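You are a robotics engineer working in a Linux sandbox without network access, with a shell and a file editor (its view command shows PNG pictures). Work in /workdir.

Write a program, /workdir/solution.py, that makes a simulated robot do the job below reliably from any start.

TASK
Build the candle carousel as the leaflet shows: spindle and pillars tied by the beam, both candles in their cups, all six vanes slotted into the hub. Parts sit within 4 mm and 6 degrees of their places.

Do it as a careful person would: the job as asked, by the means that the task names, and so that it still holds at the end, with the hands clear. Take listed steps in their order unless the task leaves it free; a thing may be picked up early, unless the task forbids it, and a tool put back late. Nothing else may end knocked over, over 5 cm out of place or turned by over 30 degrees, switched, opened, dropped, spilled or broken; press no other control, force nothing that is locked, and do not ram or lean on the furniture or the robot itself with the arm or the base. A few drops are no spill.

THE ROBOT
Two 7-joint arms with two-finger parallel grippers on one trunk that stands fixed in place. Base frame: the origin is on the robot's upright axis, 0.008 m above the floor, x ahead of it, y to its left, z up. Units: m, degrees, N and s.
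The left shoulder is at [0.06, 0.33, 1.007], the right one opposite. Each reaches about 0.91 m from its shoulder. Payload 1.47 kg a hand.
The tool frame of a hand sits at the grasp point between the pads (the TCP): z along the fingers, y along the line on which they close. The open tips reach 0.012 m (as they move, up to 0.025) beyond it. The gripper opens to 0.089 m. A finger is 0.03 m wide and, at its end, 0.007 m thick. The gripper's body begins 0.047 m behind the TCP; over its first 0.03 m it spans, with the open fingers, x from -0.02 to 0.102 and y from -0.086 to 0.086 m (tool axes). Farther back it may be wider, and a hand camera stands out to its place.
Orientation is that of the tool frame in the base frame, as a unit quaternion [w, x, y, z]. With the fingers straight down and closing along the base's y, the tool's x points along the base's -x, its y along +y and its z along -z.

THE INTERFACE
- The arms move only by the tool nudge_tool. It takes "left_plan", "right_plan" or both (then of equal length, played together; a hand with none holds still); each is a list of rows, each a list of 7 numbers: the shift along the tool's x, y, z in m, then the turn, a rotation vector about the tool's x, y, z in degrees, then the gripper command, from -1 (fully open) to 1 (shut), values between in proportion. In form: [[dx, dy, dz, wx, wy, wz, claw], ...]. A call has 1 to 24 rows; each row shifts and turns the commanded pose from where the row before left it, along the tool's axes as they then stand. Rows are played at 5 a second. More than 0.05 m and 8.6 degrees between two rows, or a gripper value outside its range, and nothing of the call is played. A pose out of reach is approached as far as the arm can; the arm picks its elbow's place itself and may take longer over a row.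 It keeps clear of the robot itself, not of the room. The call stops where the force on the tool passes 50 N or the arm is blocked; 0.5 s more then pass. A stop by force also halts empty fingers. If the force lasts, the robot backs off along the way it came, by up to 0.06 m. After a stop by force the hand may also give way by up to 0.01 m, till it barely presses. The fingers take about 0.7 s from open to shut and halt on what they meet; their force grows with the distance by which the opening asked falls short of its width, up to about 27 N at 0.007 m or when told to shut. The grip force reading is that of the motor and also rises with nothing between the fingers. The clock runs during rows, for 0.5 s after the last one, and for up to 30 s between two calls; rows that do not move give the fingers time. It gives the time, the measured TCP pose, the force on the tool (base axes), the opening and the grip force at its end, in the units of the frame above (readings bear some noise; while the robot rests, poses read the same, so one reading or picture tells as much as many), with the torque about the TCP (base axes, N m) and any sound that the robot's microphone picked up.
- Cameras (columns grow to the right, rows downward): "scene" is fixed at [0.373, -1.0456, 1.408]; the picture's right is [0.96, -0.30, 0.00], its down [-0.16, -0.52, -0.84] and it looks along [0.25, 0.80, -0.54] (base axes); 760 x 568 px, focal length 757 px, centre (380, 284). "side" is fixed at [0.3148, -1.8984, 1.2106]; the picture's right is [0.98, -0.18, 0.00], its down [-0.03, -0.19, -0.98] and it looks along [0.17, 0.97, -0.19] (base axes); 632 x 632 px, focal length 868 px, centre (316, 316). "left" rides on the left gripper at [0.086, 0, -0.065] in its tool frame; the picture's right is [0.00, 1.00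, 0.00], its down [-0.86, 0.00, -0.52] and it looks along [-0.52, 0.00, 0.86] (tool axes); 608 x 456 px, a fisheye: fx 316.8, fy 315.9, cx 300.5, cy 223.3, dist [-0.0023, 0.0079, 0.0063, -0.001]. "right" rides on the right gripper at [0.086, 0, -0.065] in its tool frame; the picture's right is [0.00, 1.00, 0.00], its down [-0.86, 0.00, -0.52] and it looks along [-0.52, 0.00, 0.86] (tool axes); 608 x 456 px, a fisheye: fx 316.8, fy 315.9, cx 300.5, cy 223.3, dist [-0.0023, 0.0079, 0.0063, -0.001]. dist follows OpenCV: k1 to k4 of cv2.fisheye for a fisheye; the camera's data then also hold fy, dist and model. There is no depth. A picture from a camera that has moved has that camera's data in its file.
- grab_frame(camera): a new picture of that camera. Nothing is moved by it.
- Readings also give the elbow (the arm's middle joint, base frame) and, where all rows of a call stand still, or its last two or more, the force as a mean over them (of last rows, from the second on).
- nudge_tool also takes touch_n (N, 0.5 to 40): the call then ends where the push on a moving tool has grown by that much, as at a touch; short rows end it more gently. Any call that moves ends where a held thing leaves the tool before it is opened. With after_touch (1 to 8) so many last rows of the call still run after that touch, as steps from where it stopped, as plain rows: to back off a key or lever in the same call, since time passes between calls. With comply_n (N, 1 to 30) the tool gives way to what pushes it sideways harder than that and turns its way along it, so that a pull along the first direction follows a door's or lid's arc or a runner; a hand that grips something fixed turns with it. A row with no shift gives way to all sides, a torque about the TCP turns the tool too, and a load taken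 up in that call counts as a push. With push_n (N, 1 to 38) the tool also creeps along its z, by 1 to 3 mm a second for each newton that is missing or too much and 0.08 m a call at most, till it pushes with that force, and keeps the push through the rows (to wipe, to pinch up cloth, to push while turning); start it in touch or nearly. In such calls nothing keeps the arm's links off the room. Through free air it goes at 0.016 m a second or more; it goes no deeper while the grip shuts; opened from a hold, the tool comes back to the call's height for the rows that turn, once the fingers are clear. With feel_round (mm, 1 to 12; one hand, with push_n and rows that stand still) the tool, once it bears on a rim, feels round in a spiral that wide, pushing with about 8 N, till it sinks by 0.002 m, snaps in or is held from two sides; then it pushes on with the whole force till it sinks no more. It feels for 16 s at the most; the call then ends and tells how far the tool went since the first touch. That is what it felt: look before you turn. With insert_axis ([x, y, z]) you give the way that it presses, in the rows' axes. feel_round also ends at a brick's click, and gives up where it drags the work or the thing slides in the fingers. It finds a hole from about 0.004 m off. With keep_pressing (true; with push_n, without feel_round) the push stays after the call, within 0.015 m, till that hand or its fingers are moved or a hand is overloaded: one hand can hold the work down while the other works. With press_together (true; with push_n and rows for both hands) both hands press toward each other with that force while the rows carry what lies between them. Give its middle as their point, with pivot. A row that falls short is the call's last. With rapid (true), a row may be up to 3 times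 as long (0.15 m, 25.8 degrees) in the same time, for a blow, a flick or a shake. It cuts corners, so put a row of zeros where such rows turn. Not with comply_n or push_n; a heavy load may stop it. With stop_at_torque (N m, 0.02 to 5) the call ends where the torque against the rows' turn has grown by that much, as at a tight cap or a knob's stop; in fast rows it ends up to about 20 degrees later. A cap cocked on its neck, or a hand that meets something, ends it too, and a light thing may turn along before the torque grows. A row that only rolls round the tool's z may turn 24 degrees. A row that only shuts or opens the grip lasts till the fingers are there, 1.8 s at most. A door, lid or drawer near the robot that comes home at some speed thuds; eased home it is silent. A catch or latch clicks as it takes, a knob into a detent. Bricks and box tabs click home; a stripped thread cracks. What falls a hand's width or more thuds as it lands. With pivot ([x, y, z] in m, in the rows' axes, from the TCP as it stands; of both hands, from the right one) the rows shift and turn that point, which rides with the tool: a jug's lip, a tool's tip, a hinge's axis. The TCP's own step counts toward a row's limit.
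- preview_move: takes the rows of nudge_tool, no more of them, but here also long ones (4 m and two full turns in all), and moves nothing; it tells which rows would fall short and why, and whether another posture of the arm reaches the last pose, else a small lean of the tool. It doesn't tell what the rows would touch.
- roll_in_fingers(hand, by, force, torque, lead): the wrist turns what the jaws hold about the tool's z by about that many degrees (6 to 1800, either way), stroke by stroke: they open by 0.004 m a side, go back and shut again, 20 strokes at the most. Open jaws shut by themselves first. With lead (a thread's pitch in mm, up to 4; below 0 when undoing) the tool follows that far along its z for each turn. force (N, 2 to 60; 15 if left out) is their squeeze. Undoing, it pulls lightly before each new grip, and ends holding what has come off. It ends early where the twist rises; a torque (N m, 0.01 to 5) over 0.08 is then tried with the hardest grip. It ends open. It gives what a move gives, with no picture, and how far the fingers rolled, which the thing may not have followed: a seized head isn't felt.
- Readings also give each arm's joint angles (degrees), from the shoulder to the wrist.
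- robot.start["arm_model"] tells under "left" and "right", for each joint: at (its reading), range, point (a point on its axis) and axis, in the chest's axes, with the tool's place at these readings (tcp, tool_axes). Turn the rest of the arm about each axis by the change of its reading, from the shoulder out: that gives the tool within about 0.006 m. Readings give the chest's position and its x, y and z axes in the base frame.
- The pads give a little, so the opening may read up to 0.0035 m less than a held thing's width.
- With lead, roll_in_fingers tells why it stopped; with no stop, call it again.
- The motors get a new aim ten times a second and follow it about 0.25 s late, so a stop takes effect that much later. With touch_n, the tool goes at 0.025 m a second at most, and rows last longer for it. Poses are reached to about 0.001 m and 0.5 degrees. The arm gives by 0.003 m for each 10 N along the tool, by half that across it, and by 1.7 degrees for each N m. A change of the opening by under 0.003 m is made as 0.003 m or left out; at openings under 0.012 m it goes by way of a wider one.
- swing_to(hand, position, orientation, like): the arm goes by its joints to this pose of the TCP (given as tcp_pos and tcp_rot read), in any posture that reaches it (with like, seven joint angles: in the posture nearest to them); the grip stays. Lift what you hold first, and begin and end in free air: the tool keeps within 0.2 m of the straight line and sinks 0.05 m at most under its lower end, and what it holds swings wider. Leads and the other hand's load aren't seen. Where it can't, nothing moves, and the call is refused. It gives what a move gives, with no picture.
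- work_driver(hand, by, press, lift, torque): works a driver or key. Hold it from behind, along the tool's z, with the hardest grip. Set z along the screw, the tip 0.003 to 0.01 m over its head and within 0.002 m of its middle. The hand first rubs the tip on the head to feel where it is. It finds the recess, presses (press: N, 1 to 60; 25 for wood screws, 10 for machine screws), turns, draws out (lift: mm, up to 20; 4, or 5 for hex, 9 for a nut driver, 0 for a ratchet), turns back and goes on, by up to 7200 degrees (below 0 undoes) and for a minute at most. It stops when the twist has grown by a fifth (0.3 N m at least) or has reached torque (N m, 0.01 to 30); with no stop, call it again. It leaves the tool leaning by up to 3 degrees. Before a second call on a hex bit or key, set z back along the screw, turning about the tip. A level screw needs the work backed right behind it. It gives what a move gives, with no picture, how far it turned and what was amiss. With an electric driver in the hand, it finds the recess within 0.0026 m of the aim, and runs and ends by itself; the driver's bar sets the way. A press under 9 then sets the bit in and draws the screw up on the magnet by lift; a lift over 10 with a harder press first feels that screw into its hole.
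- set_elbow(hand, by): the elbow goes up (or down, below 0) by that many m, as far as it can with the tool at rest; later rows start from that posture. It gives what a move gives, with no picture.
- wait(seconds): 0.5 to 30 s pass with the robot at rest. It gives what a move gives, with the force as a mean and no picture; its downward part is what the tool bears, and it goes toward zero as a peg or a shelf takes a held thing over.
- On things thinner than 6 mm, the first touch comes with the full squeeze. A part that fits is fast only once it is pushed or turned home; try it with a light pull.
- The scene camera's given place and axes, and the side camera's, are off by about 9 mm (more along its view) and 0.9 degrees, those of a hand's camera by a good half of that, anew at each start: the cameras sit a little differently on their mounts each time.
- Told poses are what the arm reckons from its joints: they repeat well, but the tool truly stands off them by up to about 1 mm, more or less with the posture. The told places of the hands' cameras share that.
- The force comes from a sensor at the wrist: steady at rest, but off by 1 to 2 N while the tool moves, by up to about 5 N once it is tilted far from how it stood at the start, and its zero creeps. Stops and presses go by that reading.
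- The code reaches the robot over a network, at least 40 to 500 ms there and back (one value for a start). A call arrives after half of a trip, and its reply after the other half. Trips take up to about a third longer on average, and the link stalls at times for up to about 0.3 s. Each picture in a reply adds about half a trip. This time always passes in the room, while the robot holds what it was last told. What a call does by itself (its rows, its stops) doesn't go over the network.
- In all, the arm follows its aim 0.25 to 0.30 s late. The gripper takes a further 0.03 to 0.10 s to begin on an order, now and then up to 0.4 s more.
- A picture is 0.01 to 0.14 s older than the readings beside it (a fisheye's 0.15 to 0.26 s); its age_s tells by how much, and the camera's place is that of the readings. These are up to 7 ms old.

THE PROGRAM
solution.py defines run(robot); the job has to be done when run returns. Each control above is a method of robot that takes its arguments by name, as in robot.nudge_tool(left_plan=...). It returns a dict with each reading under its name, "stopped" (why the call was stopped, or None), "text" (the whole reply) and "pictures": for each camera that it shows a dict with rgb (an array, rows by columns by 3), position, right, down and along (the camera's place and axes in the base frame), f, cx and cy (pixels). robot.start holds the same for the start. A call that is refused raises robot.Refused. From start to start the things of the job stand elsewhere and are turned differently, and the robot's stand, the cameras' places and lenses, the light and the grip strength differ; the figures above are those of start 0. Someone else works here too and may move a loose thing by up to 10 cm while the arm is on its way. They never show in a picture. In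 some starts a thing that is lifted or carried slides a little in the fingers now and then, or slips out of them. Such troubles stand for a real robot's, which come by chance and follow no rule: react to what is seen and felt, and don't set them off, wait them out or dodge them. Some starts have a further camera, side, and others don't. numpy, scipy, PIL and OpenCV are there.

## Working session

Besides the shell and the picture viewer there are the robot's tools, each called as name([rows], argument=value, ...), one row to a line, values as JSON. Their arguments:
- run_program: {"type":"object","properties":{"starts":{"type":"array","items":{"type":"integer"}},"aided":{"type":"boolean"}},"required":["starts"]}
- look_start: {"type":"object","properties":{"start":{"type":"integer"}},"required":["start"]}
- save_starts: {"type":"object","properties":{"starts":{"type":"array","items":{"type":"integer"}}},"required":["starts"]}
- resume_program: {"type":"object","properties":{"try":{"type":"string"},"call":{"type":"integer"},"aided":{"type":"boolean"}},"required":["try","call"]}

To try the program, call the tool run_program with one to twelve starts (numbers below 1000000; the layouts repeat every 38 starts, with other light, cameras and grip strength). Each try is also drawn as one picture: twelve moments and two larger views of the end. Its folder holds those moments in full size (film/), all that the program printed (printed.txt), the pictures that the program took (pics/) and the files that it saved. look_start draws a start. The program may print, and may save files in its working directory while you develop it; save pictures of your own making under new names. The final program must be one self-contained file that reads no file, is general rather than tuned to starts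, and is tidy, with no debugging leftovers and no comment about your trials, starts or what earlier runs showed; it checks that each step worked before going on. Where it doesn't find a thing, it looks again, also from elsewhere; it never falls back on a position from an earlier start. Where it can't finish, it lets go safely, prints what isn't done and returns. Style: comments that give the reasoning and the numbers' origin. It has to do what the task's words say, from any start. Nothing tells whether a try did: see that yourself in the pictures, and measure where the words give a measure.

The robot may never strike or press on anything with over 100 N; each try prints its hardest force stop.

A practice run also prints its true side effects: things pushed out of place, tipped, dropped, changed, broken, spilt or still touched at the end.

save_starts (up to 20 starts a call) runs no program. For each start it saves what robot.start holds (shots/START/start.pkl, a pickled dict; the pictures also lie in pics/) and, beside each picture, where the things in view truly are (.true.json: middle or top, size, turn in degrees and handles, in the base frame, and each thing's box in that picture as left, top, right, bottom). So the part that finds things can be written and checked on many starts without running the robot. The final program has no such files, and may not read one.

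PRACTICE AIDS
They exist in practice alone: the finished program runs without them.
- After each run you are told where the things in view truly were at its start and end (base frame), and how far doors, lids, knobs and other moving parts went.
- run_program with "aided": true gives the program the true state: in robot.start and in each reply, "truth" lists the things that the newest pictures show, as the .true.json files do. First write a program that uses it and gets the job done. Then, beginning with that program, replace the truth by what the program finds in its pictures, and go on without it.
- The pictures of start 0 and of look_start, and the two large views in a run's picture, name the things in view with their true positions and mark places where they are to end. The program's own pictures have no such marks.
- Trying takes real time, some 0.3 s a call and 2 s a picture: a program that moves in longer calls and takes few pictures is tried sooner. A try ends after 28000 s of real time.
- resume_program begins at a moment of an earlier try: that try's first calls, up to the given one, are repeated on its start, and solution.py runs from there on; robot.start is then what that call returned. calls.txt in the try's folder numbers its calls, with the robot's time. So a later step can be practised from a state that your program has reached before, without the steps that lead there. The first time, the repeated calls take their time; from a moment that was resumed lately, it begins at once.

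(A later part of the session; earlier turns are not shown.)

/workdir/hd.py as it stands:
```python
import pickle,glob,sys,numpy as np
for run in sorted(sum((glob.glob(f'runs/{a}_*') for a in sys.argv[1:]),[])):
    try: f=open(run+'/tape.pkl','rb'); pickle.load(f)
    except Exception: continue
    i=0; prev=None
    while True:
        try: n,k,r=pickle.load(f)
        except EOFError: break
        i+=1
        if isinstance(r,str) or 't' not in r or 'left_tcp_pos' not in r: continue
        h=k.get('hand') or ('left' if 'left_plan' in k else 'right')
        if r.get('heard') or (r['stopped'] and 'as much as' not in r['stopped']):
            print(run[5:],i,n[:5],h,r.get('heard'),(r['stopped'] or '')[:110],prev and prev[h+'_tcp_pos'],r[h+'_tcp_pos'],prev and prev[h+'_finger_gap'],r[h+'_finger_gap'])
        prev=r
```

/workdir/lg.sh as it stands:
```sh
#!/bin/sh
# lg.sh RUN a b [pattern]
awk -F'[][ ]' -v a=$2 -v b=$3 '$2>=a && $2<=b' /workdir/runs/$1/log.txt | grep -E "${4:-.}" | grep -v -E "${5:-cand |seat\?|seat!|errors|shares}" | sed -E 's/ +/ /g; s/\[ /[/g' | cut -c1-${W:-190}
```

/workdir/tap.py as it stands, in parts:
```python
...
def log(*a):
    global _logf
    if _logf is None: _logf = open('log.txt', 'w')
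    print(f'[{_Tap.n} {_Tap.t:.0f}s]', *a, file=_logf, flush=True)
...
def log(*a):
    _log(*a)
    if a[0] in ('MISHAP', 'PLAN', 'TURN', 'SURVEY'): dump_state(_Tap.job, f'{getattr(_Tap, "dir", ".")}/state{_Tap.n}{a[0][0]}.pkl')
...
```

run_program(starts=[109,123,124,125,126,127,128,129,130,131,132,133])

```text
start 109: the program ran to its end; ended at 1344 s after 692 calls; force stops 0; side effects: none; picture: runs/037_start109/film.png
truly, at the start (base frame, m): carousel base middle [0.685, -0.072, 0.76], turned -96.0 degrees; carousel spindle middle [0.686, 0.395, 0.829], turned 60.0 degrees; carousel pillar middle [0.72, 0.214, 0.834], turned -6.0 degrees; carousel candle middle [0.711, 0.124, 0.782], turned -6.0 degrees; carousel pillar middle [0.716, 0.169, 0.834], turned -6.0 degrees; carousel candle middle [0.707, 0.08, 0.782], turned -6.0 degrees; carousel beam middle [0.493, 0.276, 0.747], turned 108.0 degrees; carousel hub middle [0.513, -0.192, 0.752], turned 115.0 degrees; carousel vane middle [0.688, -0.265, 0.759], turned -173.0 degrees; carousel vane middle [0.693, -0.311, 0.759], turned -173.0 degrees; carousel vane middle [0.699, -0.356, 0.759], turned -173.0 degrees; carousel vane middle [0.704, -0.402, 0.759], turned -173.0 degrees; carousel vane middle [0.545, -0.38, 0.748], turned -93.0 degrees; carousel vane middle [0.599, -0.492, 0.748], turned 86.0 degrees
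truly, at the end (base frame, m): carousel base middle [0.685, -0.072, 0.76], turned -96.0 degrees; carousel spindle middle [0.685, -0.071, 0.861], turned -122.0 degrees; carousel pillar middle [0.692, -0.004, 0.845], turned 63.0 degrees; carousel candle middle [0.614, -0.064, 0.797], turned -27.0 degrees; carousel pillar middle [0.678, -0.139, 0.845], turned -13.0 degrees; carousel candle middle [0.755, -0.079, 0.797], turned 77.0 degrees; carousel beam middle [0.685, -0.071, 0.921], turned 84.0 degrees; carousel hub middle [0.685, -0.071, 0.956], turned 143.0 degrees; carousel vane middle [0.627, -0.096, 0.959], turned -157.0 degrees; carousel vane middle [0.736, -0.109, 0.959], turned -37.0 degrees; carousel vane middle [0.743, -0.047, 0.959], turned 23.0 degrees; carousel vane middle [0.635, -0.033, 0.959], turned 143.0 degrees; carousel vane middle [0.693, -0.009, 0.959], turned 83.0 degrees; carousel vane middle [0.678, -0.134, 0.959], turned -97.0 degrees
The carousel is built.

start 123: the program ran to its end; ended at 1383 s after 703 calls; force stops 0; side effects: none; picture: runs/037_start123/film.png
truly, at the start (base frame, m): carousel base middle [0.584, 0.079, 0.763], turned -123.0 degrees; carousel spindle middle [0.731, 0.36, 0.844], turned 33.0 degrees; carousel pillar middle [0.569, 0.421, 0.837], turned 0.0 degrees; carousel candle middle [0.57, 0.331, 0.785], turned 0.0 degrees; carousel pillar middle [0.57, 0.376, 0.837], turned 0.0 degrees; carousel candle middle [0.57, 0.286, 0.785], turned 0.0 degrees; carousel beam middle [0.425, 0.447, 0.751], turned 61.0 degrees; carousel hub middle [0.41, -0.188, 0.755], turned 103.0 degrees; carousel vane middle [0.665, -0.094, 0.762], turned 173.0 degrees; carousel vane middle [0.659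, -0.14, 0.762], turned 173.0 degrees; carousel vane middle [0.654, -0.186, 0.762], turned 173.0 degrees; carousel vane middle [0.649, -0.231, 0.762], turned 173.0 degrees; carousel vane middle [0.53, -0.372, 0.751], turned 113.0 degrees; carousel vane middle [0.6, -0.332, 0.751], turned -87.0 degrees; carousel parts block middle [0.57, 0.406, 0.756], turned -90.0 degrees; vane rail middle [0.708, -0.215, 0.757], turned 173.0 degrees
truly, at the end (base frame, m): carousel base middle [0.584, 0.079, 0.763], turned -123.0 degrees; carousel spindle middle [0.584, 0.078, 0.864], turned -44.0 degrees; carousel pillar middle [0.547, 0.021, 0.848], turned -47.0 degrees; carousel candle middle [0.524, 0.117, 0.8], turned -33.0 degrees; carousel pillar middle [0.62, 0.136, 0.848], turned 148.0 degrees; carousel candle middle [0.643, 0.04, 0.8], turned -93.0 degrees; carousel beam middle [0.584, 0.078, 0.925], turned 57.0 degrees; carousel hub middle [0.585, 0.077, 0.959], turned -2.0 degrees; carousel vane middle [0.648, 0.075, 0.962], turned -2.0 degrees; carousel vane middle [0.551, 0.024, 0.962], turned -122.0 degrees; carousel vane middle [0.618, 0.13, 0.963], turned 58.0 degrees; carousel vane middle [0.614, 0.022, 0.962], turned -62.0 degrees; carousel vane middle [0.522, 0.079, 0.963], turned 178.0 degrees; carousel vane middle [0.555, 0.133, 0.963], turned 118.0 degrees; carousel parts block middle [0.569, 0.405, 0.756], turned -90.0 degrees
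The carousel is built.

start 124: the program ran to its end; ended at 1260 s after 677 calls; force stops 0; side effects: none; picture: runs/037_start124/film.png
truly, at the start (base frame, m): carousel base middle [0.696, 0.015, 0.76], turned 91.0 degrees; carousel spindle middle [0.911, 0.432, 0.841], turned -9.0 degrees; carousel pillar middle [0.748, 0.308, 0.834], turned 0.0 degrees; carousel candle middle [0.748, 0.218, 0.782], turned 0.0 degrees; carousel pillar middle [0.748, 0.263, 0.834], turned 0.0 degrees; carousel candle middle [0.748, 0.173, 0.782], turned 0.0 degrees; carousel beam middle [0.587, 0.3, 0.748], turned 168.0 degrees; carousel hub middle [0.573, -0.205, 0.752], turned -73.0 degrees; carousel vane middle [0.716, -0.182, 0.759], turned -180.0 degrees; carousel vane middle [0.716, -0.228, 0.759], turned -180.0 degrees; carousel vane middle [0.716, -0.274, 0.759], turned -180.0 degrees; carousel vane middle [0.717, -0.32, 0.759], turned -180.0 degrees; carousel vane middle [0.717, -0.366, 0.759], turned -180.0 degrees; carousel vane middle [0.592, -0.419, 0.748], turned 57.0 degrees
truly, at the end (base frame, m): carousel base middle [0.696, 0.015, 0.76], turned 91.0 degrees; carousel spindle middle [0.697, 0.015, 0.861], turned 22.0 degrees; carousel pillar middle [0.698, -0.053, 0.845], turned 77.0 degrees; carousel candle middle [0.625, 0.013, 0.797], turned -14.0 degrees; carousel pillar middle [0.695, 0.083, 0.845], turned -26.0 degrees; carousel candle middle [0.767, 0.016, 0.797], turned -81.0 degrees; carousel beam middle [0.696, 0.015, 0.922], turned 91.0 degrees; carousel hub middle [0.697, 0.014, 0.956], turned 150.0 degrees; carousel vane middle [0.697, 0.077, 0.959], turned 90.0 degrees; carousel vane middle [0.752, -0.017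, 0.959], turned -30.0 degrees; carousel vane middle [0.698, -0.049, 0.959], turned -90.0 degrees; carousel vane middle [0.751, 0.046, 0.959], turned 30.0 degrees; carousel vane middle [0.642, 0.045, 0.96], turned 150.0 degrees; carousel vane middle [0.643, -0.017, 0.959], turned -150.0 degrees
The carousel is built.

start 125: the program ran to its end; ended at 1369 s after 651 calls; force stops 0; side effects: none; picture: runs/037_start125/film.png
truly, at the start (base frame, m): carousel base middle [0.581, -0.04, 0.753], turned -81.0 degrees; carousel spindle middle [0.42, 0.43, 0.834], turned 5.0 degrees; carousel pillar middle [0.656, 0.249, 0.827], turned -8.0 degrees; carousel candle middle [0.643, 0.16, 0.775], turned -8.0 degrees; carousel pillar middle [0.65, 0.205, 0.827], turned -8.0 degrees; carousel candle middle [0.637, 0.116, 0.775], turned -8.0 degrees; carousel beam middle [0.412, 0.192, 0.74], turned 178.0 degrees; carousel hub middle [0.472, -0.228, 0.745], turned -84.0 degrees; carousel vane middle [0.603, -0.221, 0.752], turned 169.0 degrees; carousel vane middle [0.594, -0.266, 0.752], turned 169.0 degrees; carousel vane middle [0.586, -0.312, 0.752], turned 169.0 degrees; carousel vane middle [0.577, -0.357, 0.752], turned 169.0 degrees; carousel vane middle [0.568, -0.402, 0.752], turned 169.0 degrees; carousel vane middle [0.375, -0.47, 0.74], turned 147.0 degrees; vane rail middle [0.637, -0.345, 0.747], turned 169.0 degrees
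truly, at the end (base frame, m): carousel base middle [0.582, -0.04, 0.753], turned -81.0 degrees; carousel spindle middle [0.582, -0.039, 0.854], turned 32.0 degrees; carousel pillar middle [0.571, 0.028, 0.838], turned -29.0 degrees; carousel candle middle [0.652, -0.029, 0.79], turned 45.0 degrees; carousel pillar middle [0.592, -0.107, 0.838], turned -45.0 degrees; carousel candle middle [0.512, -0.05, 0.79], turned -29.0 degrees; carousel beam middle [0.582, -0.04, 0.914], turned -81.0 degrees; carousel hub middle [0.582, -0.039, 0.949], turned 99.0 degrees; carousel vane middle [0.533, -0.079, 0.952], turned -141.0 degrees; carousel vane middle [0.641, -0.062, 0.952], turned -21.0 degrees; carousel vane middle [0.523, -0.016, 0.952], turned 159.0 degrees; carousel vane middle [0.592, -0.101, 0.952], turned -81.0 degrees; carousel vane middle [0.631, 0.0, 0.952], turned 39.0 degrees; carousel vane middle [0.572, 0.023, 0.952], turned 99.0 degrees
The carousel is built.

start 126: the program ran to its end; ended at 1184 s after 643 calls; force stops 0; side effects: none; picture: runs/037_start126/film.png
truly, at the start (base frame, m): carousel base middle [0.669, -0.158, 0.762], turned -14.0 degrees; carousel spindle middle [0.572, 0.322, 0.843], turned -78.0 degrees; carousel pillar middle [0.712, 0.157, 0.836], turned -20.0 degrees; carousel candle middle [0.681, 0.073, 0.784], turned -20.0 degrees; carousel pillar middle [0.697, 0.115, 0.836], turned -20.0 degrees; carousel candle middle [0.666, 0.03, 0.784], turned -20.0 degrees; carousel beam middle [0.536, 0.197, 0.75], turned -19.0 degrees; carousel hub middle [0.444, -0.258, 0.754], turned 47.0 degrees; carousel vane middle [0.63, -0.338, 0.762], turned 171.0 degrees; carousel vane middle [0.623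, -0.383, 0.762], turned 171.0 degrees; carousel vane middle [0.616, -0.429, 0.762], turned 171.0 degrees; carousel vane middle [0.609, -0.474, 0.762], turned 171.0 degrees; carousel vane middle [0.602, -0.52, 0.762], turned 171.0 degrees; carousel vane middle [0.419, -0.582, 0.75], turned -33.0 degrees; carousel parts block middle [0.707, 0.143, 0.755], turned -110.0 degrees; vane rail middle [0.669, -0.46, 0.756], turned 171.0 degrees
truly, at the end (base frame, m): carousel base middle [0.669, -0.158, 0.762], turned -14.0 degrees; carousel spindle middle [0.669, -0.158, 0.863], turned -158.0 degrees; carousel pillar middle [0.603, -0.142, 0.847], turned -49.0 degrees; carousel candle middle [0.652, -0.227, 0.799], turned -32.0 degrees; carousel pillar middle [0.735, -0.175, 0.847], turned 12.0 degrees; carousel candle middle [0.687, -0.09, 0.799], turned -108.0 degrees; carousel beam middle [0.67, -0.158, 0.924], turned -14.0 degrees; carousel hub middle [0.669, -0.157, 0.958], turned -74.0 degrees; carousel vane middle [0.713, -0.112, 0.961], turned 46.0 degrees; carousel vane middle [0.687, -0.218, 0.962], turned -74.0 degrees; carousel vane middle [0.608, -0.142, 0.961], turned 166.0 degrees; carousel vane middle [0.652, -0.097, 0.961], turned 106.0 degrees; carousel vane middle [0.731, -0.173, 0.962], turned -14.0 degrees; carousel vane middle [0.625, -0.202, 0.962], turned -134.0 degrees
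The carousel is built.

start 127: the program ran to its end; ended at 1169 s after 596 calls; force stops 0; side effects: none; picture: runs/037_start127/film.png
truly, at the start (base frame, m): carousel base middle [0.466, 0.084, 0.767], turned -173.0 degrees; carousel spindle middle [0.627, 0.511, 0.848], turned -119.0 degrees; carousel pillar middle [0.646, 0.394, 0.841], turned -11.0 degrees; carousel candle middle [0.629, 0.306, 0.789], turned -11.0 degrees; carousel pillar middle [0.637, 0.35, 0.841], turned -11.0 degrees; carousel candle middle [0.62, 0.261, 0.789], turned -11.0 degrees; carousel beam middle [0.446, 0.348, 0.754], turned -3.0 degrees; carousel hub middle [0.383, -0.182, 0.759], turned 34.0 degrees; carousel vane middle [0.509, -0.104, 0.766], turned -166.0 degrees; carousel vane middle [0.52, -0.148, 0.766], turned -166.0 degrees; carousel vane middle [0.532, -0.193, 0.766], turned -166.0 degrees; carousel vane middle [0.543, -0.237, 0.766], turned -166.0 degrees; carousel vane middle [0.555, -0.282, 0.766], turned -166.0 degrees; carousel vane middle [0.39, -0.28, 0.754], turned 13.0 degrees; vane rail middle [0.593, -0.201, 0.761], turned -166.0 degrees; carousel parts block middle [0.643, 0.379, 0.759], turned -101.0 degrees
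truly, at the end (base frame, m): carousel base middle [0.466, 0.084, 0.767], turned -173.0 degrees; carousel spindle middle [0.466, 0.085, 0.868], turned -174.0 degrees; carousel pillar middle [0.534, 0.092, 0.852], turned -35.0 degrees; carousel candle middle [0.474, 0.014, 0.804], turned -110.0 degrees; carousel pillar middle [0.398, 0.077, 0.852], turned 40.0 degrees; carousel candle middle [0.458, 0.155, 0.804], turned -65.0 degrees; carousel beam middle [0.467, 0.084, 0.928], turned 6.0 degrees; carousel hub middle [0.466, 0.085, 0.963], turned 67.0 degrees; carousel vane middle [0.528, 0.093, 0.966], turned 7.0 degrees; carousel vane middle [0.504, 0.035, 0.966], turned -53.0 degrees; carousel vane middle [0.403, 0.078, 0.965], turned -173.0 degrees; carousel vane middle [0.49, 0.143, 0.965], turned 67.0 degrees; carousel vane middle [0.428, 0.136, 0.965], turned 127.0 degrees; carousel vane middle [0.441, 0.028, 0.966], turned -113.0 degrees
beam 1 of 1: the fingers shut to 0.0 mm on the beam
The carousel is built.

start 128: the program ran to its end; ended at 1499 s after 731 calls; force stops 0; side effects: none; picture: runs/037_start128/film.png
truly, at the start (base frame, m): carousel base middle [0.642, 0.041, 0.759], turned -9.0 degrees; carousel spindle middle [0.782, 0.465, 0.84], turned 25.0 degrees; carousel pillar middle [0.697, 0.381, 0.833], turned -21.0 degrees; carousel candle middle [0.665, 0.297, 0.781], turned -21.0 degrees; carousel pillar middle [0.681, 0.339, 0.833], turned -21.0 degrees; carousel candle middle [0.649, 0.255, 0.781], turned -21.0 degrees; carousel beam middle [0.526, 0.368, 0.746], turned -152.0 degrees; carousel hub middle [0.446, 0.005, 0.751], turned 170.0 degrees; carousel vane middle [0.432, -0.086, 0.747],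 turned 170.0 degrees; carousel vane middle [0.626, -0.153, 0.758], turned 174.0 degrees; carousel vane middle [0.622, -0.199, 0.758], turned 174.0 degrees; carousel vane middle [0.504, -0.198, 0.747], turned 55.0 degrees; carousel vane middle [0.613, -0.291, 0.758], turned 174.0 degrees; carousel vane middle [0.515, -0.416, 0.747], turned 40.0 degrees; vane rail middle [0.676, -0.228, 0.753], turned 174.0 degrees
truly, at the end (base frame, m): carousel base middle [0.642, 0.041, 0.759], turned -9.0 degrees; carousel spindle middle [0.642, 0.041, 0.86], turned -20.0 degrees; carousel pillar middle [0.709, 0.031, 0.844], turned -29.0 degrees; carousel candle middle [0.653, 0.111, 0.796], turned 135.0 degrees; carousel pillar middle [0.575, 0.052, 0.844], turned -42.0 degrees; carousel candle middle [0.631, -0.029, 0.796], turned 44.0 degrees; carousel beam middle [0.643, 0.041, 0.92], turned 171.0 degrees; carousel hub middle [0.643, 0.041, 0.955], turned -69.0 degrees; carousel vane middle [0.705, 0.032, 0.958], turned -9.0 degrees; carousel vane middle [0.682, 0.09, 0.958], turned 51.0 degrees; carousel vane middle [0.58, 0.05, 0.958], turned 171.0 degrees; carousel vane middle [0.604, -0.008, 0.958], turned -129.0 degrees; carousel vane middle [0.666, -0.018, 0.958], turned -69.0 degrees; carousel vane middle [0.62, 0.1, 0.958], turned 111.0 degrees
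The carousel is built.

start 129: the program ran to its end; ended at 1223 s after 591 calls; force stops 0; side effects: none; picture: runs/037_start129/film.png
truly, at the start (base frame, m): carousel base middle [0.421, 0.067, 0.753], turned 2.0 degrees; carousel spindle middle [0.392, 0.396, 0.834], turned -26.0 degrees; carousel pillar middle [0.635, 0.28, 0.827], turned 33.0 degrees; carousel candle middle [0.683, 0.205, 0.775], turned 33.0 degrees; carousel pillar middle [0.659, 0.243, 0.827], turned 33.0 degrees; carousel candle middle [0.707, 0.167, 0.775], turned 33.0 degrees; carousel beam middle [0.443, 0.239, 0.74], turned 170.0 degrees; carousel hub middle [0.404, -0.124, 0.745], turned -126.0 degrees; carousel vane middle [0.599, -0.102, 0.741], turned -142.0 degrees; carousel vane middle [0.631, -0.253, 0.752], turned 165.0 degrees; carousel vane middle [0.62, -0.298, 0.752], turned 165.0 degrees; carousel vane middle [0.608, -0.342, 0.752], turned 165.0 degrees; carousel vane middle [0.596, -0.387, 0.752], turned 165.0 degrees; carousel vane middle [0.538, -0.499, 0.741], turned -109.0 degrees; carousel parts block middle [0.643, 0.268, 0.745], turned -57.0 degrees; vane rail middle [0.669, -0.335, 0.747], turned 165.0 degrees
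truly, at the end (base frame, m): carousel base middle [0.421, 0.067, 0.753], turned 2.0 degrees; carousel spindle middle [0.421, 0.066, 0.854], turned -41.0 degrees; carousel pillar middle [0.489, 0.069, 0.838], turned -11.0 degrees; carousel candle middle [0.423, -0.004, 0.79], turned 34.0 degrees; carousel pillar middle [0.353, 0.064, 0.838], turned -56.0 degrees; carousel candle middle [0.419, 0.138, 0.79], turned 34.0 degrees; carousel beam middle [0.421, 0.066, 0.914], turned -178.0 degrees; carousel hub middle [0.421, 0.066, 0.949], turned 62.0 degrees; carousel vane middle [0.392, 0.011, 0.952], turned -118.0 degrees; carousel vane middle [0.455, 0.013, 0.952], turned -58.0 degrees; carousel vane middle [0.484, 0.069, 0.952], turned 2.0 degrees; carousel vane middle [0.388, 0.12, 0.952], turned 122.0 degrees; carousel vane middle [0.358, 0.064, 0.952], turned -178.0 degrees; carousel vane middle [0.451, 0.122, 0.952], turned 62.0 degrees
The carousel is built.

start 130: the program ran to its end; ended at 1427 s after 710 calls; force stops 0; side effects: none; picture: runs/037_start130/film.png
truly, at the start (base frame, m): carousel base middle [0.61, 0.137, 0.766], turned 19.0 degrees; carousel spindle middle [0.682, 0.581, 0.847], turned -139.0 degrees; carousel pillar middle [0.623, 0.438, 0.84], turned -3.0 degrees; carousel candle middle [0.618, 0.349, 0.788], turned -3.0 degrees; carousel pillar middle [0.621, 0.394, 0.84], turned -3.0 degrees; carousel candle middle [0.616, 0.304, 0.788], turned -3.0 degrees; carousel beam middle [0.456, 0.441, 0.754], turned 162.0 degrees; carousel hub middle [0.515, -0.21, 0.758], turned -6.0 degrees; carousel vane middle [0.468, -0.088, 0.754], turned 104.0 degrees; carousel vane middle [0.643, -0.063, 0.766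], turned 178.0 degrees; carousel vane middle [0.642, -0.109, 0.766], turned 178.0 degrees; carousel vane middle [0.64, -0.155, 0.766], turned 178.0 degrees; carousel vane middle [0.639, -0.201, 0.766], turned 178.0 degrees; carousel vane middle [0.626, -0.297, 0.754], turned 86.0 degrees; carousel parts block middle [0.622, 0.423, 0.759], turned -93.0 degrees
truly, at the end (base frame, m): carousel base middle [0.61, 0.137, 0.766], turned 19.0 degrees; carousel spindle middle [0.61, 0.137, 0.867], turned -168.0 degrees; carousel pillar middle [0.674, 0.159, 0.851], turned -15.0 degrees; carousel candle middle [0.587, 0.204, 0.803], turned -30.0 degrees; carousel pillar middle [0.546, 0.115, 0.851], turned -29.0 degrees; carousel candle middle [0.633, 0.07, 0.803], turned 46.0 degrees; carousel beam middle [0.611, 0.137, 0.928], turned -161.0 degrees; carousel hub middle [0.61, 0.136, 0.962], turned 78.0 degrees; carousel vane middle [0.657, 0.094, 0.965], turned -42.0 degrees; carousel vane middle [0.563, 0.178, 0.966], turned 138.0 degrees; carousel vane middle [0.67, 0.155, 0.966], turned 18.0 degrees; carousel vane middle [0.55, 0.116, 0.966], turned -162.0 degrees; carousel vane middle [0.623, 0.197, 0.966], turned 78.0 degrees; carousel vane middle [0.597, 0.074, 0.965], turned -102.0 degrees
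The carousel is built.

start 131: the program ran to its end; ended at 1252 s after 716 calls; force stops 0; side effects: none; picture: runs/037_start131/film.png
truly, at the start (base frame, m): carousel base middle [0.421, -0.051, 0.766], turned -7.0 degrees; carousel spindle middle [0.694, 0.373, 0.847], turned -70.0 degrees; carousel pillar middle [0.728, 0.109, 0.84], turned -21.0 degrees; carousel candle middle [0.696, 0.025, 0.788], turned -21.0 degrees; carousel pillar middle [0.712, 0.067, 0.84], turned -21.0 degrees; carousel candle middle [0.68, -0.017, 0.788], turned -21.0 degrees; carousel beam middle [0.543, 0.209, 0.754], turned 111.0 degrees; carousel hub middle [0.384, -0.372, 0.758], turned 71.0 degrees; carousel vane middle [0.562, -0.144, 0.754], turned -102.0 degrees; carousel vane middle [0.351, -0.261, 0.754], turned -153.0 degrees; carousel vane middle [0.546, -0.371, 0.765], turned 177.0 degrees; carousel vane middle [0.544, -0.417, 0.765], turned 177.0 degrees; carousel vane middle [0.542, -0.463, 0.765], turned 177.0 degrees; carousel vane middle [0.389, -0.567, 0.754], turned -110.0 degrees; vane rail middle [0.602, -0.397, 0.76], turned 177.0 degrees; carousel parts block middle [0.723, 0.095, 0.759], turned -111.0 degrees
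truly, at the end (base frame, m): carousel base middle [0.421, -0.051, 0.766], turned -7.0 degrees; carousel spindle middle [0.421, -0.051, 0.867], turned -137.0 degrees; carousel pillar middle [0.354, -0.042, 0.851], turned 31.0 degrees; carousel candle middle [0.431, 0.02, 0.803], turned -56.0 degrees; carousel pillar middle [0.489, -0.059, 0.851], turned 48.0 degrees; carousel candle middle [0.412, -0.121, 0.803], turned 48.0 degrees; carousel beam middle [0.421, -0.051, 0.928], turned 173.0 degrees; carousel hub middle [0.421, -0.052, 0.962], turned -69.0 degrees; carousel vane middle [0.359, -0.042, 0.965], turned 171.0 degrees; carousel vane middle [0.443, -0.11, 0.965], turned -69.0 degrees; carousel vane middle [0.483, -0.061, 0.966], turned -9.0 degrees; carousel vane middle [0.398, 0.007, 0.966], turned 111.0 degrees; carousel vane middle [0.381, -0.101, 0.965], turned -129.0 degrees; carousel vane middle [0.46, -0.002, 0.966], turned 51.0 degrees; vane rail middle [0.603, -0.394, 0.76], turned 177.0 degrees
The carousel is built.

start 132: the program ran to its end; ended at 1268 s after 683 calls; force stops 0; side effects: none; picture: runs/037_start132/film.png
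truly, at the start (base frame, m): carousel base middle [0.587, -0.047, 0.768], turned -6.0 degrees; carousel spindle middle [0.701, 0.47, 0.849], turned -176.0 degrees; carousel pillar middle [0.679, 0.234, 0.842], turned -30.0 degrees; carousel candle middle [0.633, 0.157, 0.79], turned -30.0 degrees; carousel pillar middle [0.656, 0.196, 0.842], turned -30.0 degrees; carousel candle middle [0.61, 0.118, 0.79], turned -30.0 degrees; carousel beam middle [0.487, 0.396, 0.755], turned -3.0 degrees; carousel hub middle [0.418, -0.113, 0.76], turned 59.0 degrees; carousel vane middle [0.66, -0.191, 0.767], turned 173.0 degrees; carousel vane middle [0.654, -0.236, 0.767], turned 173.0 degrees; carousel vane middle [0.649, -0.282, 0.767], turned 173.0 degrees; carousel vane middle [0.431, -0.281, 0.756], turned 79.0 degrees; carousel vane middle [0.638, -0.373, 0.767], turned 173.0 degrees; carousel vane middle [0.514, -0.444, 0.756], turned 144.0 degrees; carousel parts block middle [0.671, 0.222, 0.76], turned -120.0 degrees; vane rail middle [0.703, -0.312, 0.762], turned 173.0 degrees
truly, at the end (base frame, m): carousel base middle [0.587, -0.047, 0.768], turned -5.0 degrees; carousel spindle middle [0.587, -0.047, 0.869], turned 123.0 degrees; carousel pillar middle [0.52, -0.04, 0.853], turned -51.0 degrees; carousel candle middle [0.58, -0.118, 0.805], turned -36.0 degrees; carousel pillar middle [0.655, -0.053, 0.853], turned 39.0 degrees; carousel candle middle [0.594, 0.024, 0.805], turned -50.0 degrees; carousel beam middle [0.587, -0.046, 0.929], turned -5.0 degrees; carousel hub middle [0.587, -0.047, 0.964], turned -7.0 degrees; carousel vane middle [0.549, -0.097, 0.967], turned -127.0 degrees; carousel vane middle [0.562, 0.011, 0.967], turned 113.0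 degrees; carousel vane middle [0.625, 0.004, 0.967], turned 53.0 degrees; carousel vane middle [0.524, -0.039, 0.967], turned 173.0 degrees; carousel vane middle [0.612, -0.105, 0.967], turned -67.0 degrees; carousel vane middle [0.649, -0.054, 0.967], turned -7.0 degrees
The carousel is built.

start 133: the program ran to its end; ended at 1287 s after 655 calls; force stops 0; side effects: none; picture: runs/037_start133/film.png
truly, at the start (base frame, m): carousel base middle [0.555, 0.074, 0.768], turned -115.0 degrees; carousel spindle middle [0.635, 0.59, 0.849], turned -41.0 degrees; carousel pillar middle [0.583, 0.414, 0.842], turned -12.0 degrees; carousel candle middle [0.565, 0.326, 0.79], turned -12.0 degrees; carousel pillar middle [0.574, 0.37, 0.842], turned -12.0 degrees; carousel candle middle [0.556, 0.282, 0.79], turned -12.0 degrees; carousel beam middle [0.406, 0.297, 0.755], turned 130.0 degrees; carousel hub middle [0.427, -0.237, 0.76], turned -13.0 degrees; carousel vane middle [0.61, -0.109, 0.767], turned -180.0 degrees; carousel vane middle [0.61, -0.155, 0.767], turned -180.0 degrees; carousel vane middle [0.61, -0.201, 0.767], turned -180.0 degrees; carousel vane middle [0.61, -0.247, 0.767], turned -180.0 degrees; carousel vane middle [0.508, -0.274, 0.756], turned 90.0 degrees; carousel vane middle [0.61, -0.339, 0.767], turned -180.0 degrees; vane rail middle [0.667, -0.224, 0.762], turned -180.0 degrees; carousel parts block middle [0.58, 0.399, 0.76], turned -102.0 degrees
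truly, at the end (base frame, m): carousel base middle [0.555, 0.074, 0.768], turned -115.0 degrees; carousel spindle middle [0.555, 0.074, 0.869], turned -97.0 degrees; carousel pillar middle [0.583, 0.136, 0.853], turned 53.0 degrees; carousel candle middle [0.619, 0.044, 0.805], turned -51.0 degrees; carousel pillar middle [0.526, 0.012, 0.853], turned -50.0 degrees; carousel candle middle [0.49, 0.104, 0.805], turned -36.0 degrees; carousel beam middle [0.555, 0.074, 0.929], turned -115.0 degrees; carousel hub middle [0.554, 0.075, 0.964], turned -115.0 degrees; carousel vane middle [0.527, 0.018, 0.967], turned -115.0 degrees; carousel vane middle [0.617, 0.08, 0.967], turned 5.0 degrees; carousel vane middle [0.519, 0.127, 0.967], turned 125.0 degrees; carousel vane middle [0.492, 0.069, 0.967], turned -175.0 degrees; carousel vane middle [0.59, 0.023, 0.967], turned -55.0 degrees; carousel vane middle [0.581, 0.132, 0.967], turned 65.0 degrees; carousel parts block middle [0.58, 0.399, 0.76], turned -102.0 degrees
The carousel is built.
```

```bash
cd /workdir; python hd.py 037; grep -hE "MISHAP|STOP|REFUSED|INSPECT" runs/037_*/log.txt | cut -c1-150 | sed -E 's/^\[[0-9]+ [0-9]+s\] //' | sort | uniq -c | sort -rn | head -20; python - <<'E'
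import glob,re,numpy as np
E=[];R=[];S=[]
for f in glob.glob('runs/037_*/log.txt'):
    for l in open(f):
        m=re.search(r'legerr \[(.*)\]',l)
        if m: E.append([float(x) for x in m[1].split()])
        m=re.search(r'leg \w+ (\w+) (\d+) (\S+)',l)
        if m: (R if m[1]=='True' else S).append((int(m[2]),float(m[3])))
E,R,S=map(np.array,(E,R,S))
print(len(R),len(S),np.quantile(np.abs(E).max(1),[.5,.9,.99,1]),np.quantile(R[:,0],[.5,.9,1]))
print('tight swings',S[S[:,1]<20].tolist())
E
grep -E "SURVEY" runs/037_start127/log.txt | grep -o "('be[^)]*)"; ./lg.sh 037_start127 0 9999 "pre-grasp beam|MISHAP"
```

```text
     13 REFUSED swing_to it found no way there; nothing moved
      2 INSPECT vane True
      1 MISHAP beam 1 of 1 the fingers shut to 0.0 mm on the beam
107 1729 [ 1.    5.   18.94 30.  ] [ 5. 14. 48.]
tight swings [[79.0, 19.0], [21.0, 13.0], [9.0, 13.0], [22.0, 14.0], [59.0, 9.0], [158.0, 19.0], [1.0, 16.0], [78.0, 8.0], [1.0, 11.0], [2.0, 10.0]]
('be', 446, 349, 754)
('be', 478, 291, 754)
('be+', 467, 85, 928)
[224 418s] pre-grasp beam 0.96 [0.88 -0.33 0.31 0. 0. -0.05]
[227 424s] MISHAP beam 1 of 1 the fingers shut to 0.0 mm on the beam
[262 486s] pre-grasp beam 0.96 [0.62 -0.15 0.54 0. 0. 0.15]
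```

```bash
cd /workdir && cat src/a_*.py src/b_*.py
```

```text
"""Builds the candle carousel in the leaflet's order: spindle, pillars, candles, beam, hub, vanes.

Every part has a small model. The hand cameras find the parts by their paint, and then fit the
models' edges to the pictures. The joints have less play than the arms have error, so one hand
holds each part just over its seat while the other looks at it from two sides; it is lowered by
touch, and let go only when it both feels and looks home. Whatever goes amiss (a part that was
moved, has slid or has fallen) ends the step; the table is then looked over anew, and the work
goes on from what is found there.
"""

import collections
import contextlib
import functools
import itertools

import cv2
import numpy as np
from scipy.linalg import block_diag
from scipy.sparse.csgraph import dijkstra
from scipy.spatial import cKDTree
from scipy.spatial.distance import cdist
from scipy.spatial.transform import Rotation

MM = 0.001
X, Y, Z = np.eye(3)


# ======================================================================================
# Poses: 4 x 4 matrices, metres and degrees
# ======================================================================================

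def shift(x=0.0, y=0.0, z=0.0):
    pose = np.eye(4)
    pose[:3, 3] = x, y, z
    return pose


def turn(axis, degrees):
    pose = np.eye(4)
    pose[:3, :3] = cv2.Rodrigues(np.radians(degrees) * np.asarray(axis, float))[0]
    return pose


def frame(origin, z_axis, x_hint):
    """The pose at origin with that z axis, and its x axis as near to x_hint as can be."""
    z_axis = unit(z_axis)
    y_axis = unit(np.cross(z_axis, x_hint))
    pose = shift(*origin)
    pose[:3, :3] = np.column_stack([np.cross(y_axis, z_axis), y_axis, z_axis])
    return pose


def twist(vector):
    """The pose made by a shift (m) and a rotation vector (radians)."""
    pose = shift(*vector[:3])
    pose[:3, :3] = cv2.Rodrigues(np.array(vector[3:], float))[0]
    return pose


def untwist(pose):
    return np.r_[pose[:3, 3], Rotation.from_matrix(pose[:3, :3]).as_rotvec()]


def inverse(pose):
    result = np.eye(4)
    result[:3, :3] = pose[:3, :3].T
    result[:3, 3] = -pose[:3, 3] @ pose[:3, :3]
    return result


def apply(pose, points):
    return np.asarray(points) @ pose[:3, :3].T + pose[:3, 3]


def rotate(pose, vectors):
    return np.asarray(vectors) @ pose[:3, :3].T


def length(vectors):
    return np.sqrt(np.einsum('...i,...i', vectors, vectors))


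def unit(vectors):
    return np.asarray(vectors) / np.maximum(length(vectors), 1e-12)[..., None]


def apart(a, b):
    """Distance and angle between two poses."""
    step = untwist(inverse(a) @ b)
    return length(step[:3]), np.degrees(length(step[3:]))


def between(a, b, share):
    return a @ twist(share * untwist(inverse(a) @ b))


def angle_between(a, b):
    return np.degrees(np.arccos(np.clip(np.sum(unit(a) * unit(b), -1), -1, 1)))


def bearing(vector):
    return np.degrees(np.arctan2(vector[1], vector[0]))


def heading(degrees):
    return np.array([np.cos(np.radians(degrees)), np.sin(np.radians(degrees)), 0.0])


def wrap(degrees, period=360):
    return (degrees + period / 2) % period - period / 2


# ======================================================================================
# Shapes: the edges that a picture shows of a thing, and the solids that it fills
# ======================================================================================

class Shape:
    """A rigid thing. The builders take millimetres; all that is stored is in metres.

    edges:  points on its edges, each with its tangent and the normals of the two faces
    flanks: slices of turned surfaces, whose outline depends on where the camera is
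    solids: boxes and cylinders, for hiding what is behind and for keeping clear
    """

    def __init__(self, name):
        self.name = name
        self.edges, self.edge_paints = [], []
        self.flanks, self.flank_paints = [], []
        self.solids, self.solid_paints = [], []

    def edge(self, start, end, face_a, face_b, paint, pose=np.eye(4)):
        start, end = np.array(start, float), np.array(end, float)
        size = length(end - start)
        count = int(np.clip(round(size / 2.3), 1, 14))
        # Corners are rounded by the lens's blur, so the points keep off both ends.
        margin = min(0.7, 0.25 * size) / size
        for share in margin + (1 - 2 * margin) * (np.arange(count) + 0.5) / count:
            point = apply(pose, (start + share * (end - start)) * MM)
            self.edges.append([point, *rotate(pose, unit([end - start, face_a, face_b]))])
            self.edge_paints.append(paint)

    def prism(self, outline, bottom, top, paint, pose=np.eye(4), lid=True, walls=True,
              skip=()):
        """The edges of an anticlockwise outline drawn out along z, less the sides in skip."""
        corners = np.c_[np.array(outline, float), np.zeros(len(outline))]
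        following = np.roll(corners, -1, 0)
        normals = unit(np.cross(following - corners, Z))
        for i, (a, b) in enumerate(zip(corners, following)):
            if lid and i not in skip:
                self.edge(a + top * Z, b + top * Z, Z, normals[i], paint, pose)
            if walls and i not in skip:
                self.edge(a + bottom * Z, b + bottom * Z, -Z, normals[i], paint, pose)
            if walls and top - bottom > 4 and np.cross(normals[i - 1], normals[i])[2] > 0.5:
                self.edge(a + bottom * Z, a + top * Z, normals[i - 1], normals[i], paint, pose)

    def lathe(self, profile, paint, at=(0, 0), rims=(), solid=True, flanks=True):
        """A turned profile of (radius, height), anticlockwise; rims lists its sharp corners."""
        profile = np.array(profile, float)
        steps = np.diff(profile, axis=0)
        centre = np.array([*at, 0.0])
        for i in rims:
            radius, height = profile[i]
            count = int(np.clip(radius * 2.5, 16, 64))
            for angle in np.arange(count) * 360 / count:
                out = heading(angle)
                faces = [unit(dz * out - dr * Z) for dr, dz in steps[i - 1:i + 1]]
                self.edges.append([(centre + radius * out + height * Z) * MM,
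                                   np.cross(Z, out), *faces])
                self.edge_paints.append(paint)
        for (radius, height), (dr, dz) in zip(profile, steps):
            count = int(np.clip(round(dz / 2.3), 0, 20)) if flanks else 0
            for share in (np.arange(count) + 0.8) / (count + 0.6):
                self.flanks.append([*(centre + (height + share * dz) * Z) * MM,
                                    (radius + share * dr) * MM, dr / dz])
                self.flank_paints.append(paint)
            if solid and dz > 0.9:
                self.cylinder(min(radius, radius + dr), height, height + dz, paint, at)

    def box(self, xs, ys, zs, paint, pose=np.eye(4), round_=False):
        spans = np.array([xs, ys, zs], float) * MM
        half = np.abs(spans[:, 1] - spans[:, 0]) / 2
        self.solids.append((inverse(pose @ shift(*spans.mean(1))), half, round_))
        self.solid_paints.append(paint)

    def slab(self, xs, ys, zs, paint, pose=np.eye(4)):
        """A box with all its edges."""
        self.prism([(xs[0], ys[0]), (xs[1], ys[0]), (xs[1], ys[1]), (xs[0], ys[1])], *zs, paint, pose)
        self.box(xs, ys, zs, paint, pose)

    def cylinder(self, radius, bottom, top, paint, at=(0, 0)):
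        self.box((at[0] - radius, at[0] + radius), (at[1] - radius, at[1] + radius),
                 (bottom, top), paint, round_=True)

    def finish(self):
        self.edges = np.array(self.edges, float).reshape(-1, 4, 3)
        self.flanks = np.array(self.flanks, float).reshape(-1, 5)
        self.edge_paints = np.array(self.edge_paints, int)
        self.flank_paints = np.array(self.flank_paints, int)
        self.into, self.halves, self.round = (np.array(c) for c in zip(*self.solids))
        signs = np.array(list(itertools.product((-1, 1), repeat=3)))
        corners = np.vstack([apply(inverse(into), signs * half) for into, half, _ in self.solids])
        self.middle = (corners.min(0) + corners.max(0)) / 2
        self.extent = (corners.max(0) - corners.min(0)) / 2
        self.radius = length(corners - self.middle).max()
        self.balls = np.vstack([self.fill(*solid) for solid in self.solids])
        return self

    @staticmethod
    def fill(into, half, round_):
        """Balls (x, y, z, radius) that stand for a solid; they bulge a little to cover its edges."""
        radius = max(half.min(), 3 * MM)
        lines = [np.linspace(-room, room, 1 + int(np.ceil(room / (0.75 * radius))))
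                 for room in np.maximum(half - radius, 0)]
        centres = np.array(list(itertools.product(*lines)))
        if round_:
            centres = centres[length(centres[:, :2]) <= max(half[0] - 0.5 * radius, 0)]
        return np.c_[apply(inverse(into), centres), np.full(len(centres), 1.25 * radius)]

    def distances(self, points):
        """Signed distances of points (in the shape's frame) from each of its solids."""
        result = np.empty((len(self.solids), len(points)))
        for row, (into, half, round_) in zip(result, self.solids):
            local = into[:3, :3] @ points.T + into[:3, 3:]
            over = np.abs(local) - half[:, None]
            if round_:
                over = np.array([np.hypot(local[0], local[1]) - half[0], over[2]])
            row[:] = length(np.maximum(over, 0).T) + np.minimum(over.max(0), 0)
        return result

    def distance(self, points):
        return self.distances(points).min(0)

    def hides(self, eye, points, grow):
        """Which of the sight lines from eye to points pass through the solids, grown so much."""
        start = (self.into[:, :3, :3] @ eye + self.into[:, :3, 3])[:, None]
        ray = (points - eye) @ self.into[:, :3, :3].transpose(0, 2, 1) + 1e-12
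        half = np.maximum(self.halves + grow, 1e-5)[:, None]
        first, second = (-half - start) / ray, (half - start) / ray
        enter, leave = np.minimum(first, second).max(2), np.maximum(first, second).min(2)
        flat = (ray[..., :2] ** 2).sum(2)
        nearest = -(ray[..., :2] * start[..., :2]).sum(2) / flat
        chord = nearest ** 2 - ((start[..., :2] ** 2).sum(2) - half[..., 0] ** 2) / flat
        chord = np.where(self.round[:, None], np.sign(chord) * np.sqrt(np.abs(chord)), np.inf)
        enter, leave = np.maximum(enter, nearest - chord), np.minimum(leave, nearest + chord)
        return (np.maximum(enter, 0) < np.minimum(leave, 1)).any(0)

    def outline(self, eye):
        """The edges seen from eye: points, unit vectors across the edge (outward), paints,
        and whether the edge stands against a background or is a crease between two faces."""
        points, tangents, face_a, face_b = self.edges.transpose(1, 0, 2)
        to_eye = unit(eye - points)
        facing = np.array([(face_a * to_eye).sum(1), (face_b * to_eye).sum(1)])
        # Next to a face seen edge on, a crease melts into the outline and can't be told from it.
        crease = (facing.min(0) > 0.2) & ((face_a * face_b).sum(1) < 0.6)
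        shown = (facing.max(0) > 0.03) & ((facing.min(0) < 0) | crease)
        groups = [(points[shown], tangents[shown], (face_a + face_b)[shown],
                   self.edge_paints[shown], facing.min(0)[shown] < 0)]
        centres, radii, slopes = self.flanks[:, :3], self.flanks[:, 3:4], self.flanks[:, 4:]
        level = (eye - centres) * [1, 1, 0]
        cosine = (radii + slopes * (eye - centres)[:, 2:]) / (length(level)[:, None] + 1e-9)
        shown = np.abs(cosine[:, 0]) < 0.8
        sine = np.sqrt(np.maximum(1 - cosine ** 2, 0))
        for side in (-1, 1):
            out = cosine * unit(level) + side * sine * np.cross(Z, unit(level))
            groups.append(((centres + radii * out)[shown], unit(Z + slopes * out)[shown],
                           out[shown], self.flank_paints[shown], shown[shown]))
        points, tangents, outward, paints, free = (np.concatenate(c) for c in zip(*groups))
        across = np.cross(unit(points - eye), tangents)
        shown = (length(across) > 0.25) & ~self.hides(eye, points, -0.15 * MM)
        across = unit(across) * np.where((across * outward).sum(1) < 0, -1, 1)[:, None]
        return points[shown], across[shown], paints[shown], free[shown]
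```

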